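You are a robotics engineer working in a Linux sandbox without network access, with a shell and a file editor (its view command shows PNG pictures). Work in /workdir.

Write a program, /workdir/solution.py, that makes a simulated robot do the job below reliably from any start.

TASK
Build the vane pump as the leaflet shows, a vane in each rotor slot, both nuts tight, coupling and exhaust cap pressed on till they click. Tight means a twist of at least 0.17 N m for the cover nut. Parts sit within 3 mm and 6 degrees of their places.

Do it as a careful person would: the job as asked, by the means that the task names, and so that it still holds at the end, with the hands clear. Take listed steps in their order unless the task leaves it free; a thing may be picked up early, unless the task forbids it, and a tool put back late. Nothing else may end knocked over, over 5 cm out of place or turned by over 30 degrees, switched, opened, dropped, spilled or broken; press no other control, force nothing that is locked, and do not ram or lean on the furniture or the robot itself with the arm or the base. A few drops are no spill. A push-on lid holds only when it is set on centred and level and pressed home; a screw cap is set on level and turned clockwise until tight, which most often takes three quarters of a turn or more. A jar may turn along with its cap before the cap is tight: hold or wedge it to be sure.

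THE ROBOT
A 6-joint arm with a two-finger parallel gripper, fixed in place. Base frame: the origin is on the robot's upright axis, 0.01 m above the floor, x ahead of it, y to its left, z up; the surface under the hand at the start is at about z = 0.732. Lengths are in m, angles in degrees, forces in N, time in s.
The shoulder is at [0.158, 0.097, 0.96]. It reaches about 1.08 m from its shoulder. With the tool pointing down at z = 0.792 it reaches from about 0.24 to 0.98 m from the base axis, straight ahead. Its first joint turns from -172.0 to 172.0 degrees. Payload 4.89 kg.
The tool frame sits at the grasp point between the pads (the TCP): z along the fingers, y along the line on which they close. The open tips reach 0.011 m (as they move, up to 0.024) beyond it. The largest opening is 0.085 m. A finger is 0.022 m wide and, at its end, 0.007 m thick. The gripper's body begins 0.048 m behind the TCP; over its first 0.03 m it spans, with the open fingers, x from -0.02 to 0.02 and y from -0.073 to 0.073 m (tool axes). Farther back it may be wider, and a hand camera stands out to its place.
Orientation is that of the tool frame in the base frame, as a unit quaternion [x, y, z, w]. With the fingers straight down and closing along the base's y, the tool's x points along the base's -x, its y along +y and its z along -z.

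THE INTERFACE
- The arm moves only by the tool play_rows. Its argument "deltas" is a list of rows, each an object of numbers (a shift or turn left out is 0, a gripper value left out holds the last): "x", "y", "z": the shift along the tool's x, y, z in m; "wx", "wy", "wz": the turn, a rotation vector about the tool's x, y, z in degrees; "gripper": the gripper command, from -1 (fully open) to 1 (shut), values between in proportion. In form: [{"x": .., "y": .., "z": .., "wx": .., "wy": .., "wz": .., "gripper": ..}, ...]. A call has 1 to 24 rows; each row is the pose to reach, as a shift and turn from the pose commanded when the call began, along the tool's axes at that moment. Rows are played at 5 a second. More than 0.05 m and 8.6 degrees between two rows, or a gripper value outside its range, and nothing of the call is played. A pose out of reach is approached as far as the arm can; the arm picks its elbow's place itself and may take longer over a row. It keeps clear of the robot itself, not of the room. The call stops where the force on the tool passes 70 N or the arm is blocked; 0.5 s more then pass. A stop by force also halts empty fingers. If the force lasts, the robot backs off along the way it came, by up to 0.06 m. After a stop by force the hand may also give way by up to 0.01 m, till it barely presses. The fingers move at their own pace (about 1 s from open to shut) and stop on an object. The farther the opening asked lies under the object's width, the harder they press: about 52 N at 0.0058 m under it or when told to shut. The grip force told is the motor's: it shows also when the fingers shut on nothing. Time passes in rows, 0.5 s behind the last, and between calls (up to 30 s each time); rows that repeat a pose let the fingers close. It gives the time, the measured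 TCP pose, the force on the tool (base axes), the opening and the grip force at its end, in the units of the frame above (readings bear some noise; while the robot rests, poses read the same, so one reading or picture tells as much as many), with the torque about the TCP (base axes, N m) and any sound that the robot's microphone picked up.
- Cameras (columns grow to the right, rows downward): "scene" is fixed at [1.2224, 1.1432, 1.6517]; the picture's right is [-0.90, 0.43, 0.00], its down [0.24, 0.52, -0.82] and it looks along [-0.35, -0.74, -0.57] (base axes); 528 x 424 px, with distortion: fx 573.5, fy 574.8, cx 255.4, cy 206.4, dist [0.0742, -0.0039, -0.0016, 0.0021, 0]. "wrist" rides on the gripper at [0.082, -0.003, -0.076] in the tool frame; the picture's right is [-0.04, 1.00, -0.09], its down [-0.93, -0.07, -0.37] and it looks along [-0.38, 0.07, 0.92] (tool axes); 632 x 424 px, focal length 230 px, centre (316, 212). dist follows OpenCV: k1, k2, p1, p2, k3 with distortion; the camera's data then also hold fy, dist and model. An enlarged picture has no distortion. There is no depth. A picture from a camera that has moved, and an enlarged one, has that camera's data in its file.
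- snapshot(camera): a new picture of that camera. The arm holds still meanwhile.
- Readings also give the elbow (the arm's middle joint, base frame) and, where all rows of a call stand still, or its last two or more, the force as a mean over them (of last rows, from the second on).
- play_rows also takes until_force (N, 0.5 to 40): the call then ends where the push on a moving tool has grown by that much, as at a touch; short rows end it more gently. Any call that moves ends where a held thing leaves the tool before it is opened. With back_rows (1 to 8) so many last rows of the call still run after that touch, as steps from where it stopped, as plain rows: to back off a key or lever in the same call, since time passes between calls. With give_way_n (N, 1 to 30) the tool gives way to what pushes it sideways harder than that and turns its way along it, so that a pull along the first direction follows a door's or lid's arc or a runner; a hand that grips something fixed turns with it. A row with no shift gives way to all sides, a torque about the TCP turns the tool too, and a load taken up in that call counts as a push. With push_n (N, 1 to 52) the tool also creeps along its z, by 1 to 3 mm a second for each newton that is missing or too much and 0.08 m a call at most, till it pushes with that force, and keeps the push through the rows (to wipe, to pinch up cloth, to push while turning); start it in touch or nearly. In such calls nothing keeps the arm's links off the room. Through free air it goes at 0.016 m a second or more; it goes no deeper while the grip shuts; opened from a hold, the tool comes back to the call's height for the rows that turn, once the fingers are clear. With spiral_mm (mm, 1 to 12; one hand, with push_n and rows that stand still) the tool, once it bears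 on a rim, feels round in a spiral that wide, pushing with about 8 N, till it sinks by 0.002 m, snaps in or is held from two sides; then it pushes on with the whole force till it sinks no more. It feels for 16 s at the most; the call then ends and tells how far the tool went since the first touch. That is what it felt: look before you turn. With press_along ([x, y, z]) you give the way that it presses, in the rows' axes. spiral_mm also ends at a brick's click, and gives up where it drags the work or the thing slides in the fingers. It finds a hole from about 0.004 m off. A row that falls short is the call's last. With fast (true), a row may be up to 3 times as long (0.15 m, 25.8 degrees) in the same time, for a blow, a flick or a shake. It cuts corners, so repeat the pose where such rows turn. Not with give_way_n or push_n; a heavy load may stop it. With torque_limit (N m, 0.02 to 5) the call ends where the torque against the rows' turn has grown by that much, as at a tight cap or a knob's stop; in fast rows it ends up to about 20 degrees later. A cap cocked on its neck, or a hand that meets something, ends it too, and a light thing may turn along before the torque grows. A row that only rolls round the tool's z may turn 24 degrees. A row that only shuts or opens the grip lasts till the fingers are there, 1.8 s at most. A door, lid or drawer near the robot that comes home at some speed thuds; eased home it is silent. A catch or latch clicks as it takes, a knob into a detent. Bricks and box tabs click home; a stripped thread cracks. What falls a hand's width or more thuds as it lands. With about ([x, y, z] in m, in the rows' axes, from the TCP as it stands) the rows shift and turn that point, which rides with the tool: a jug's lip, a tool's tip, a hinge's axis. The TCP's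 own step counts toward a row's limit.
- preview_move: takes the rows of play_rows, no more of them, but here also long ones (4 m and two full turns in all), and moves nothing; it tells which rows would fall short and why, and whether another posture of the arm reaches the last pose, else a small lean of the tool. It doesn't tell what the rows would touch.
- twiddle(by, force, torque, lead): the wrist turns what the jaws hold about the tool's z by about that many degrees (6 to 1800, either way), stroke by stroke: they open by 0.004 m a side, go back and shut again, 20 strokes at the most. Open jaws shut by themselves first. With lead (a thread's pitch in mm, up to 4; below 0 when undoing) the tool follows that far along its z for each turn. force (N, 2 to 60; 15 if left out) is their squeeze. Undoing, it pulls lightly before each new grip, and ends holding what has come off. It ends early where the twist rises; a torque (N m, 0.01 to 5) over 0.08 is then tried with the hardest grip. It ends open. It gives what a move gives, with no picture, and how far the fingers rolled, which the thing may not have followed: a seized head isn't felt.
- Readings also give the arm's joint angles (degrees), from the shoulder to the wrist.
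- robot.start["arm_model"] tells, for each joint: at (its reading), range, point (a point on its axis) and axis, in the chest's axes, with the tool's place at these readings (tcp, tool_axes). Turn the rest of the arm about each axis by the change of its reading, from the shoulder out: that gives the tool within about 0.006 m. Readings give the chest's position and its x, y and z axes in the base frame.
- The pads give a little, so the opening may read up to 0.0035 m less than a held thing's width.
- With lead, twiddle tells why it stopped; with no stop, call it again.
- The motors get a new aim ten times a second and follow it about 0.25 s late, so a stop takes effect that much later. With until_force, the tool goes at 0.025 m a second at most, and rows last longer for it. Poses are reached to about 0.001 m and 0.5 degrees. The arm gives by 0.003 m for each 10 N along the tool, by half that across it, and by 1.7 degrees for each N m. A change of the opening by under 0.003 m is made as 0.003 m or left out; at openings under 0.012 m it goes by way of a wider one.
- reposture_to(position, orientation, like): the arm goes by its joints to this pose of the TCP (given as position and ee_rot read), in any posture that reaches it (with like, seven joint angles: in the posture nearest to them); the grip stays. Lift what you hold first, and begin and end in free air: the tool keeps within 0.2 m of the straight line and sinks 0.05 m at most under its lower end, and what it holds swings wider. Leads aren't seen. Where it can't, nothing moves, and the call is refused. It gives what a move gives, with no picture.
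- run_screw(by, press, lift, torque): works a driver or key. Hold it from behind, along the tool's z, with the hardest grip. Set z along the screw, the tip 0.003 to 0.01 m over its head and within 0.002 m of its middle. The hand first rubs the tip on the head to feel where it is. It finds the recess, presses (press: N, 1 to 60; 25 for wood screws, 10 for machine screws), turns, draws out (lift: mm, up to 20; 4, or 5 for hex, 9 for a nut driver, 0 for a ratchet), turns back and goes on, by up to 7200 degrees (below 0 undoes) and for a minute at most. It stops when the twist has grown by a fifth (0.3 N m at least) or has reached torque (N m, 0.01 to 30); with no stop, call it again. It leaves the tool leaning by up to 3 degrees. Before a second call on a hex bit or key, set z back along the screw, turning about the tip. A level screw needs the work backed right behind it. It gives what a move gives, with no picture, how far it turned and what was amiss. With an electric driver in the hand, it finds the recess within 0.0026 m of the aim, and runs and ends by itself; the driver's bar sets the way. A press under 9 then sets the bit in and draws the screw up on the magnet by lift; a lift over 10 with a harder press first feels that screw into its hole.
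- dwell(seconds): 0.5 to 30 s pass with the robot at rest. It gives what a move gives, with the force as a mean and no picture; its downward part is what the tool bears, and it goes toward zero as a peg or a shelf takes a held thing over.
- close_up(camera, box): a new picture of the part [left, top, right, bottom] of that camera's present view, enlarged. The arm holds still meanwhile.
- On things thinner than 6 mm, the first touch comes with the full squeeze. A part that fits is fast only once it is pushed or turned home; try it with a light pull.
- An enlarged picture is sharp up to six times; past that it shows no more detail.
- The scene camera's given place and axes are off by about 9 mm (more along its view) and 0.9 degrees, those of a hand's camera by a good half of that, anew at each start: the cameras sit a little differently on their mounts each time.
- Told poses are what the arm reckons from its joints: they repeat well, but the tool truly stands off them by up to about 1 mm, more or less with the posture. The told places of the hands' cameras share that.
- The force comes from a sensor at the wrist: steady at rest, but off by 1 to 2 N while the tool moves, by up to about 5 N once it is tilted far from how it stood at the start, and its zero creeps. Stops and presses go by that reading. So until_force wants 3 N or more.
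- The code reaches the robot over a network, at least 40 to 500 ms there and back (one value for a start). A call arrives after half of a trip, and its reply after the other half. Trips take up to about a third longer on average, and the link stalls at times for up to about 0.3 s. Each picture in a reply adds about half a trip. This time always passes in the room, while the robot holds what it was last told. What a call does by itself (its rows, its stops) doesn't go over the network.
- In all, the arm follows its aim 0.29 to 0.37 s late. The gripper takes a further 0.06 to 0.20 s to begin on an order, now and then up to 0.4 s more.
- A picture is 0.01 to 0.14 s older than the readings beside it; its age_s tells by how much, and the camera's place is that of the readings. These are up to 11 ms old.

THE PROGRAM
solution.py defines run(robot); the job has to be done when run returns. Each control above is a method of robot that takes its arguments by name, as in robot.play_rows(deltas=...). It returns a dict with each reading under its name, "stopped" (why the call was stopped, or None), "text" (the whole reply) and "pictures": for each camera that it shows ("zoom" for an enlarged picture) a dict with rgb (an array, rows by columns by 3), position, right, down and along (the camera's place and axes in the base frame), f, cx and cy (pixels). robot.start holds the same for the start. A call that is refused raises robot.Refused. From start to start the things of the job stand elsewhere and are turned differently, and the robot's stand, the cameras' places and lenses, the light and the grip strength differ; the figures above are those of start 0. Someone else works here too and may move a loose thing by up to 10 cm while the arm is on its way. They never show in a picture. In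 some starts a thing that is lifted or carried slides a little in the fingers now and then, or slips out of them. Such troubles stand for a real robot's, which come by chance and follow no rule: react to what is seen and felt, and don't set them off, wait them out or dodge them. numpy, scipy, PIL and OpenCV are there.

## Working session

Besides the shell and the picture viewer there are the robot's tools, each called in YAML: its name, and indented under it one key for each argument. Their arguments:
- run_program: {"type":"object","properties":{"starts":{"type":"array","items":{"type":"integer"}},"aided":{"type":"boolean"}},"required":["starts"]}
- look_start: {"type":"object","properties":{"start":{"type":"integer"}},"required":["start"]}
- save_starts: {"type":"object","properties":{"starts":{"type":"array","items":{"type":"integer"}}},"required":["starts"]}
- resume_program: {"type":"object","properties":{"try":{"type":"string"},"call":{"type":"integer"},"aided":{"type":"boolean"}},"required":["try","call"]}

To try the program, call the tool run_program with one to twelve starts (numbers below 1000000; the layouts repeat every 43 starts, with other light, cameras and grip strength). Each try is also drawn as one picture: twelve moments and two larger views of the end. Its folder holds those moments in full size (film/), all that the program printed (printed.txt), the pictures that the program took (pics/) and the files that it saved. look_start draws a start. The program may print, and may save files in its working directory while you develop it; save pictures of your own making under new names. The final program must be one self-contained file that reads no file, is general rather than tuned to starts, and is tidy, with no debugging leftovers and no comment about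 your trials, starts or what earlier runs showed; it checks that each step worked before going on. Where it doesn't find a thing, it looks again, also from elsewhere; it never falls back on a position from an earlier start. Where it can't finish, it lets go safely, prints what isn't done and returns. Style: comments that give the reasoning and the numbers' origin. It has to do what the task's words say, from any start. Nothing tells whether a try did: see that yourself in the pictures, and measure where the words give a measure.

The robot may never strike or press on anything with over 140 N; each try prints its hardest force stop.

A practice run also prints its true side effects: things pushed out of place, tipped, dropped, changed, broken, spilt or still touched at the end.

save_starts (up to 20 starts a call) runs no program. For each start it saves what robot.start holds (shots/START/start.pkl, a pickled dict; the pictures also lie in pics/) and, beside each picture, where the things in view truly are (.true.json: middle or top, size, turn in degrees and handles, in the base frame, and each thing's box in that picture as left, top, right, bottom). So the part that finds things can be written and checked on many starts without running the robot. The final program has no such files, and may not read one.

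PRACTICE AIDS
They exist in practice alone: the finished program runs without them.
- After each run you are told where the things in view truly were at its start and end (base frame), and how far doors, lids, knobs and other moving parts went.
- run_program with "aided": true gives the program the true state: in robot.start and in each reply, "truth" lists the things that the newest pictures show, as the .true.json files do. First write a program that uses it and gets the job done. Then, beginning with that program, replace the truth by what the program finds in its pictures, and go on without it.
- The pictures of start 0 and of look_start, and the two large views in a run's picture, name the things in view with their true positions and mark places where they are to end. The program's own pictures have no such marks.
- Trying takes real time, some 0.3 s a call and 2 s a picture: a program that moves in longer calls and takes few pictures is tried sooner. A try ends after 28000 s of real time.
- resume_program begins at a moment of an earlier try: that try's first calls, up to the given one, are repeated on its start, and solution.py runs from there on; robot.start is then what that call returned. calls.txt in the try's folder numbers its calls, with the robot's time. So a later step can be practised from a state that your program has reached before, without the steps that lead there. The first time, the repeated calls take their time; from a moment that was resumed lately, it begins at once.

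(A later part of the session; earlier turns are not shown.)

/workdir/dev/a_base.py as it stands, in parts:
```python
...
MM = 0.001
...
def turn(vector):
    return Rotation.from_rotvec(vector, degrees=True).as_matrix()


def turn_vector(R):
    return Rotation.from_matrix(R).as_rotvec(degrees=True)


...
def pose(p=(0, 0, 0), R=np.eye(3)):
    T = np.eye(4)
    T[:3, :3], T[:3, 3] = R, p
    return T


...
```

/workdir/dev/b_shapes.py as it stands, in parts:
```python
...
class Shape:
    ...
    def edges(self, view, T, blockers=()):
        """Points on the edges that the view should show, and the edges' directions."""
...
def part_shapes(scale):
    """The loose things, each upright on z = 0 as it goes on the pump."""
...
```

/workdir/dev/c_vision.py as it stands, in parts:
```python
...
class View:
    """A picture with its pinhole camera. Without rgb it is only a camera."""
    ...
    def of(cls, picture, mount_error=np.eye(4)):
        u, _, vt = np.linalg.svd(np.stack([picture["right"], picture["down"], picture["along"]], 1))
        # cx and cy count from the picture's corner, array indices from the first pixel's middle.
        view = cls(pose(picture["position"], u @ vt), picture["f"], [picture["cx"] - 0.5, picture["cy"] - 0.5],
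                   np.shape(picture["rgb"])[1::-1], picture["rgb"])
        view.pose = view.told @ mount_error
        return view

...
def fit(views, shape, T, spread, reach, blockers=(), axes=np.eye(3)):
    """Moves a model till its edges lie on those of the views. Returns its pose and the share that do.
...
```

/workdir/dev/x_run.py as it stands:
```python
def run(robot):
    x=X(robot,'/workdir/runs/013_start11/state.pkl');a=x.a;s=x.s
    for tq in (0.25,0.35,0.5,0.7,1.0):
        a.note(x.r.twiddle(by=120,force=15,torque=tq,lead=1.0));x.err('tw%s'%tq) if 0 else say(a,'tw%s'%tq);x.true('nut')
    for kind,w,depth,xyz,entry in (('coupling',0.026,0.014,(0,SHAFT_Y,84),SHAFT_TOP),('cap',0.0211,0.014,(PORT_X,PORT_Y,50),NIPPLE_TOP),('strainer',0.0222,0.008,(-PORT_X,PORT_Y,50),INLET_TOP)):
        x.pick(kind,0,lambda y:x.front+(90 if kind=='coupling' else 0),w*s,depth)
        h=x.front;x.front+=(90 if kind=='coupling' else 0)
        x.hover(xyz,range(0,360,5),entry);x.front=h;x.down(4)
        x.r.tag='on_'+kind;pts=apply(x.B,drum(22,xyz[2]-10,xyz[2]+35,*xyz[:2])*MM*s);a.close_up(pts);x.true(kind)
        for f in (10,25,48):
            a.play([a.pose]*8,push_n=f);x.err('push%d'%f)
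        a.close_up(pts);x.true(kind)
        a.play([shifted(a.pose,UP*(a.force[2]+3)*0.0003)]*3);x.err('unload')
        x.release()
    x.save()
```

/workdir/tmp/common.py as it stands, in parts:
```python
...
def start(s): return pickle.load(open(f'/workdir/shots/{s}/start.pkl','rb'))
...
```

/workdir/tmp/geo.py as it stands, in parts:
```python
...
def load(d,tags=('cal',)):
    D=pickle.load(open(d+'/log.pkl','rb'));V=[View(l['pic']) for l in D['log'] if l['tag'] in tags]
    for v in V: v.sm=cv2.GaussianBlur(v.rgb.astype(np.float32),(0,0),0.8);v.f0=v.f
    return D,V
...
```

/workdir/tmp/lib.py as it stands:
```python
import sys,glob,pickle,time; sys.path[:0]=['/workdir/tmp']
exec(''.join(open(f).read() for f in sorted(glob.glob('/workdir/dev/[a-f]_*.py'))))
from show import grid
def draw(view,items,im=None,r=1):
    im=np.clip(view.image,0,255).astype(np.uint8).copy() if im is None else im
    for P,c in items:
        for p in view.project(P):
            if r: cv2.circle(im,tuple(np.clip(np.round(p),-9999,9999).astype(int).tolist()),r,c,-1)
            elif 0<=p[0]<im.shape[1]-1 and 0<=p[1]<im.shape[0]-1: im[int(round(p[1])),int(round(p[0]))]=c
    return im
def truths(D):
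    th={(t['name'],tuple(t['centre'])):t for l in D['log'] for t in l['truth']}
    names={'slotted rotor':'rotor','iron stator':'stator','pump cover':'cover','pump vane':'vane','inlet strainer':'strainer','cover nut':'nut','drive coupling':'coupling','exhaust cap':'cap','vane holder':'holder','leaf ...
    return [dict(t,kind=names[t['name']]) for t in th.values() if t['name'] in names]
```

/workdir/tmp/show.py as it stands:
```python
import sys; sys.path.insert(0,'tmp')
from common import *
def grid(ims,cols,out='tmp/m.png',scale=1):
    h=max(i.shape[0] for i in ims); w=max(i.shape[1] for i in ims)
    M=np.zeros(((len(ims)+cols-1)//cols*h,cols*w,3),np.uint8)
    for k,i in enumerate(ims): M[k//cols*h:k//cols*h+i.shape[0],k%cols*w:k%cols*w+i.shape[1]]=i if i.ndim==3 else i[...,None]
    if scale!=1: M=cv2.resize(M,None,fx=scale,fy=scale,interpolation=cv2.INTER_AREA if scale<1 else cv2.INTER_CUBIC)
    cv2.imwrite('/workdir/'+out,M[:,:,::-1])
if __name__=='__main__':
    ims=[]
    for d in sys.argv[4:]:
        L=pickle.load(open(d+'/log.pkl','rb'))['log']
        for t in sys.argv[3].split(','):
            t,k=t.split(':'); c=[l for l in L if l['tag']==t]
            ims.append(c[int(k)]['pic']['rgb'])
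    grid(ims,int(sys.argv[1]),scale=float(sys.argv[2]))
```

resume_program:
  try: "015_start11"
  call: 123
  aided: true

```text
start 11: the program ran to its end; ended at 511 s after 97 calls; force stops 0; side effects: none; picture: runs/016_start11/film.png
truly, at the start (base frame, m): slotted rotor middle [0.566, -0.341, 0.764], turned -24.0 degrees; iron stator middle [0.688, -0.24, 0.764], turned 134.0 degrees; pump cover middle [0.713, 0.261, 0.758], turned -146.0 degrees; pump vane middle [0.874, 0.207, 0.771], turned 58.0 degrees; pump vane middle [0.851, 0.183, 0.771], turned -121.0 degrees; pump vane middle [0.824, 0.162, 0.771], turned -149.0 degrees; pump vane middle [0.795, 0.124, 0.771], turned 52.0 degrees; inlet strainer middle [0.715, 0.092, 0.761], turned 97.0 degrees; cover nut middle [0.567, -0.114, 0.76], turned -38.0 degrees; cover nut middle [0.603, -0.018, 0.76], turned 71.0 degrees; drive coupling middle [0.647, -0.433, 0.762], turned 93.0 degrees; exhaust cap middle [0.584, -0.222, 0.76], turned 26.0 degrees
truly, at the end (base frame, m): iron stator middle [0.759, -0.063, 0.804], turned -96.0 degrees; pump cover middle [0.759, -0.064, 0.826], turned -96.0 degrees; pump vane middle [0.874, 0.207, 0.771], turned 58.0 degrees; pump vane middle [0.851, 0.183, 0.771], turned -121.0 degrees; pump vane middle [0.824, 0.162, 0.771], turned -149.0 degrees; pump vane middle [0.795, 0.124, 0.771], turned 52.0 degrees; inlet strainer middle [0.824, -0.038, 0.811], turned 101.0 degrees; cover nut middle [0.754, -0.103, 0.836], turned -58.0 degrees; cover nut middle [0.603, -0.018, 0.76], turned 71.0 degrees; drive coupling middle [0.762, -0.064, 0.847], turned 86.0 degrees; exhaust cap middle [0.816, -0.103, 0.812], turned 27.0 degrees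; vane holder middle [0.827, 0.165, 0.758], turned -128.0 degrees; leaflet middle [1.012, 0.211, 0.89], turned -96.0 degrees; leaflet middle [1.01, -0.333, 0.89], turned 84.0 degrees
 176.55 -179.01   30.39] F [0.  0.6 0.7] w 20.7 61.4 M [-0.07, -0.03, 0.0] |  | []
  inhand [0.17 0.77 0.02] [-0.33  0.38 30.41] [-1.8  0.3  0.2] 0.62
  hover err [ 1.03  0.07 16.8 ]  n 56 p [34.57 38.18 97.19] F [0.  0.4 0.9] w 20.7 61.6 M [-0.05, 0.0, 0.0] |  | []
  down err [-0.45 -0.19  3.2 ]  n 58 p [33.09 37.91 83.59] F [0.2 0.8 1.4] w 20.7 61.6 M [-0.09, 0.0, -0.01] | stopped in row 6: the force on the tool changed by as much a | []
  true cap [([34.0, 38.2, 64.6], 120, 0)]
push10 err [-0.4   0.22  3.  ]  n 60 p [33.14 38.32 83.39] F [-0.2  1.9 10.4] w 20.7 61.7 M [-0.09, 0.01, 0.0] |  | []
push25 err [-0.36 -0.08  1.7 ]  n 61 p [33.18 38.02 82.09] F [-6.7  2.7 26.7] w 20.7 62.0 M [-0.13, 0.27, -0.04] |  | ['heard: snap']
push48 err [-0.51  1.21 -4.1 ]  n 62 p [33.03 39.31 76.29] F [-10.1   2.6  48.5] w 20.7 61.8 M [-0.12, 0.2, -0.04] |  | []
  true cap [([34.0, 38.2, 62.6], 123, 0)]
unload err [-0.41  1.22 -4.1 ]  n 64 p [33.13 39.32 76.29] F [-1.7  0.2 16.9] w 20.7 61.2 M [-0.23, -0.06, -0.04] |  | []
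  open err [-0.61  1.2  -4.1 ]  n 65 p [32.93 39.3  76.29] F [-0.2  0.3  0.7] w 29.3 0.0 M [-0.03, -0.03, 0.01] |  | []
  true cap [([34.0, 38.2, 62.6], 123, 0)]
strainer fit [-0.06  0.98  0.  ] 0.0 0.47
  at grasp [ 0.23 -0.25 -0.08] None
  shut n 79 p [-149.84  -83.74   38.39] F [0.2 0.3 0.9] w 22.2 61.7 M [-0.01, 0.01, -0.01] |  | []
  inhand [ 0.87  1.11 -1.34] [ 1.01  0.64 37.05] [-0.9 -0.8 -0.1] 0.7
  hover err [-0.4   0.27 16.3 ]  n 86 p [-32.54  39.03 104.69] F [-0.1  1.4  1.2] w 22.2 61.4 M [-0.2, -0.03, 0.0] |  | []
  down err [-0.46 -0.04  0.1 ]  n 88 p [-32.61  38.72  88.49] F [0.7 0.2 1.1] w 22.2 61.3 M [-0.02, 0.11, 0.01] | stopped in row 6: the force on the tool changed by as much a | []
  true strainer [([-31.4, 38.0, 61.6], -165, 0)]
push10 err [-0.49  0.16  0.1 ]  n 90 p [-32.63  38.92  88.49] F [-1.1  0.9  8.6] w 22.2 61.7 M [-0.07, 0.21, 0.01] |  | []
push25 err [-0.49  0.16  0.1 ]  n 91 p [-32.63  38.92  88.49] F [-6.4  1.9 26.6] w 22.2 61.6 M [-0.01, 0.34, -0.1] |  | []
push48 err [-0.42  0.47 -0.4 ]  n 92 p [-32.56  39.23  87.99] F [-7.6  1.5 46.7] w 22.2 62.0 M [-0.21, 0.39, -0.06] |  | []
  true strainer [([-31.5, 38.9, 61.6], -164, 0)]
unload err [-0.42  0.47 -0.4 ]  n 94 p [-32.56  39.23  87.99] F [-1.2  2.3 19.9] w 22.2 61.7 M [-0.18, 0.19, -0.05] |  | []
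  open err [-0.45  0.77 -0.4 ]  n 95 p [-32.6   39.53  87.99] F [-0.3  0.   1. ] w 30.0 0.1 M [0.01, -0.04, 0.0] |  | []
  true strainer [([-31.5, 38.9, 61.6], -163, 0)]
```

```bash
cd /workdir && head -26 runs/016_start11/printed.txt | cut -c1-330
```

```text
tw0.25 n 2 p [ 40.16 -23.59 111.59] F [ 0.1  0.4 -0.1] w 35.1 0.1 M [-0.04, 0.02, -0.01] | the twist at the wrist rose to the torque asked for | ['fingers rolled: 0.0', 'strokes: 2', 'stopped: the twist at the wrist rose to the torque asked for']
  true nut [([40.8, -23.4, 86.6], 48, 0), ([-26.9, -182.9, 10.6], 167, 0)]
tw0.35 n 3 p [ 40.15 -23.49 111.69] F [0.5 0.4 0.4] w 35.1 0.0 M [-0.03, 0.09, 0.0] | the twist at the wrist rose to the torque asked for | ['fingers rolled: 0.0', 'strokes: 2', 'stopped: the twist at the wrist rose to the torque asked for']
  true nut [([40.8, -23.4, 86.6], 46, 0), ([-26.9, -182.9, 10.6], 167, 0)]
tw0.5 n 4 p [ 40.04 -23.4  111.69] F [0.3 0.6 0.2] w 35.1 0.0 M [-0.07, 0.03, -0.02] | the twist at the wrist rose to the torque asked for | ['fingers rolled: 0.0', 'strokes: 2', 'stopped: the twist at the wrist rose to the torque asked for']
  true nut [([40.8, -23.4, 86.6], 42, 0), ([-26.9, -182.9, 10.6], 167, 0)]
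tw0.7 n 5 p [ 40.37 -23.66 111.19] F [0.3 0.6 0.5] w 35.1 0.1 M [-0.08, 0.03, -0.01] |  | ['fingers rolled: 120.0', 'strokes: 2']
  true nut [([40.8, -23.4, 86.6], 39, 0), ([-26.9, -182.9, 10.6], 167, 0)]
tw1.0 n 6 p [ 40.25 -23.48 111.09] F [ 0.4 -0.2  0.6] w 35.1 0.0 M [0.05, 0.05, -0.01] |  | ['fingers rolled: 120.0', 'strokes: 2']
  true nut [([40.8, -23.4, 86.6], 38, 0), ([-26.9, -182.9, 10.6], 167, 0)]
coupling fit [0.14 1.03 0.  ] 0.2 0.93
  at grasp [ 0.12  0.45 -0.08] None
  shut n 19 p [379.33 -92.77  32.99] F [-0.3  1.2  1.2] w 25.7 61.7 M [-0.12, -0.07, -0.01] |  | []
  inhand [ 0.91  0.05 -0.4 ] [ 1.27  0.43 32.59] [ 0.1 -0.7 -0.1] 0.75
  hover err [-0.39 -0.48 16.6 ]  n 26 p [ -0.7  -19.9  133.59] F [0.4 0.2 0.6] w 25.7 61.3 M [-0.01, 0.06, 0.0] |  | []
  down err [-0.69 -0.51  9.1 ]  n 28 p [ -1.   -19.93 126.09] F [ 0.9 -0.1 -1.8] w 25.7 61.2 M [0.04, 0.02, -0.01] | stopped in row 4: the force on the tool changed by as much a | []
  true coupling [([1.2, -19.8, 105.6], -171, 0)]
push10 err [-0.77 -0.72  7.  ]  n 30 p [ -1.08 -20.14 123.99] F [-3.3  3.1  8.7] w 25.7 62.0 M [0.01, 0.09, -0.02] |  | []
push25 err [-0.68 -0.61  5.5 ]  n 31 p [ -0.99 -20.03 122.49] F [-6.5  2.7 24.2] w 25.7 61.4 M [-0.06, 0.21, 0.0] |  | []
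push48 err [ -0.47  -0.69 -10.  ]  n 32 p [ -0.78 -20.11 106.99] F [-12.7   4.1  48.9] w 25.7 61.6 M [-0.04, 0.36, 0.07] |  | ['heard: snap']
  true coupling [([1.2, -19.8, 97.6], -178, 0)]
unload err [ -0.47  -0.69 -10.  ]  n 34 p [ -0.78 -20.11 106.99] F [-5.1  1.6 16.3] w 25.7 61.8 M [-0.05, 0.04, 0.04] |  | []
  open err [ -0.48  -0.59 -10.3 ]  n 35 p [ -0.79 -20.01 106.69] F [0.3 0.4 0.7] w 33.9 0.1 M [-0.05, 0.04, -0.01] |  | []
  true coupling [([1.2, -19.8, 97.6], -178, 1)]
cap fit [0.65 1.15 0.  ] 0.2 0.93
  at grasp [-0.5  -0.4  -0.23] None
```

```bash
cd /workdir
cat > tmp/t_cmd.py <<'EOF'
from lib import *
np.set_printoptions(suppress=True)
L=pickle.load(open('runs/013_start11/log.pkl','rb'));st=pickle.load(open('runs/013_start11/state.pkl','rb'))[-1]
P=lambda r:pose(r["position"], Rotation.from_quat(r["ee_rot"]).as_matrix())
C=P(st)
for l in L[:43]:
    if l['call']!='play_rows':continue
    d=l['kw']['deltas'][-1];C=C@pose([d['x'],d['y'],d['z']],turn([d['wx'],d['wy'],d['wz']]))
    M=P(l['reply']);print(len(l['kw']['deltas']),((M-C)[:3,3]/MM).round(1),turn_vector(M[:3,:3]@C[:3,:3].T).round(1))
print(st['pictures']['wrist']['right'],st['pictures']['wrist']['position'])
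for i in range(0,40,5):
    s=pickle.load(open(f'shots/{i}/start.pkl','rb'));print(s['position'],end='')
EOF
python tmp/t_cmd.py
```

```text
3 [-0.1  0.4 -0.7] [0. 0. 0.]
7 [-0.5  0.6 -0.2] [0.1 0.1 0.2]
10 [ 0.2  0.9 -0.7] [-0.1 -0.3  0.1]
6 [-0.5  1.1 -0.2] [-0.2 -0.   0.2]
13 [-0.4  0.5  0.2] [0.2 0.2 0.4]
5 [-0.7  0.9 -0.1] [ 0.  -0.2  0.1]
13 [-0.5  1.  -0.1] [-0.2  0.2  0.2]
13 [-0.3  1.1 -0.3] [-0.1  0.1 -0.1]
5 [0.2 0.7 0.2] [-0.1 -0.   0.1]
15 [-0.5  0.4 -0.3] [-0.1  0.1  0. ]
6 [0.2 0.  0. ] [ 0.1 -0.3  0.1]
8 [-0.3  1.1 -0.1] [-0.1  0.2  0.1]
6 [-0.8  0.6  0. ] [-0.2  0.2  0. ]
9 [-0.7  0.7  0.1] [-0.1 -0.1  0.2]
8 [-0.4  0.6 -0.3] [ 0.1 -0.   0.2]
11 [-0.5  0.6 -0.4] [ 0.1 -0.2  0.1]
5 [-0.4  0.4  0.2] [0.1 0.1 0.1]
3 [-0.6  0.5 -0.2] [ 0.2  0.1 -0.3]
8 [-0.7  0.5 -0.1] [ 0.3  0.  -0. ]
1 [-0.6  0.4  0. ] [ 0.2  0.1 -0. ]
6 [-0.6  0.6 -0.5] [ 0.3  0.  -0. ]
3 [-0.7  0.7 -0.4] [ 0.3  0.  -0. ]
11 [-0.1  0.5  0.2] [0.2 0.1 0.2]
3 [-0.8  0.9 -0.2] [ 0.   0.3 -0. ]
3 [-0.7  0.1  0. ] [0.  0.  0.2]
3 [-0.5  0.5 -0.2] [-0.1  0.2 -0.1]
18 [-0.6  0.1  2.6] [-0.1 -0.   0.1]
[0.0784 0.9968 0.0149] [ 0.4369 -0.3101  1.2128]
[0.5081, -0.261, 1.0373][0.3885, 0.4124, 1.018][0.5485, 0.3052, 1.1035][0.4742, 0.3915, 1.1207][0.4625, 0.2587, 1.0878][0.5263, 0.3063, 1.0583][0.4826, 0.2677, 1.0824][0.5587, 0.0408, 1.0451]
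```

```bash
cd /workdir && cat > tmp/t_ov.py <<'EOF'
from lib import *
np.set_printoptions(suppress=True)
mount,E,B,s,th,st=pickle.load(open('runs/013_start11/state.pkl','rb'));S=part_shapes(s)
ims=[]
for run,kinds in (('015_start11',['nut']),('016_start11',['coupling','cap','strainer'])):
    L=pickle.load(open(f'runs/{run}/log.pkl','rb'))
    for k in kinds:
        l=[l for l in L if l['tag']=='held_'+k and l['call']=='close_up'][0]
        i=[i for i,m in enumerate(L) if m['tag']=='pre_'+k and m['call']=='close_up'][0]
        r=L[i+3]['reply'];G=pose(r["position"], Rotation.from_quat(r["ee_rot"]).as_matrix())
        v=View.of(L[i]['reply']['pictures']['zoom'],E)
        T,sh=fit([v],S[k],G@l['H'],(1,1,0,0,0,0),MM)
        v.image=255*(v.image/255)**0.6
        ims.append(draw(v,[(S[k].edges(v,T)[0],(0,255,255))])[:,104:528])
grid(ims,4)
EOF
python tmp/t_ov.py
```

```text
(no output)
```

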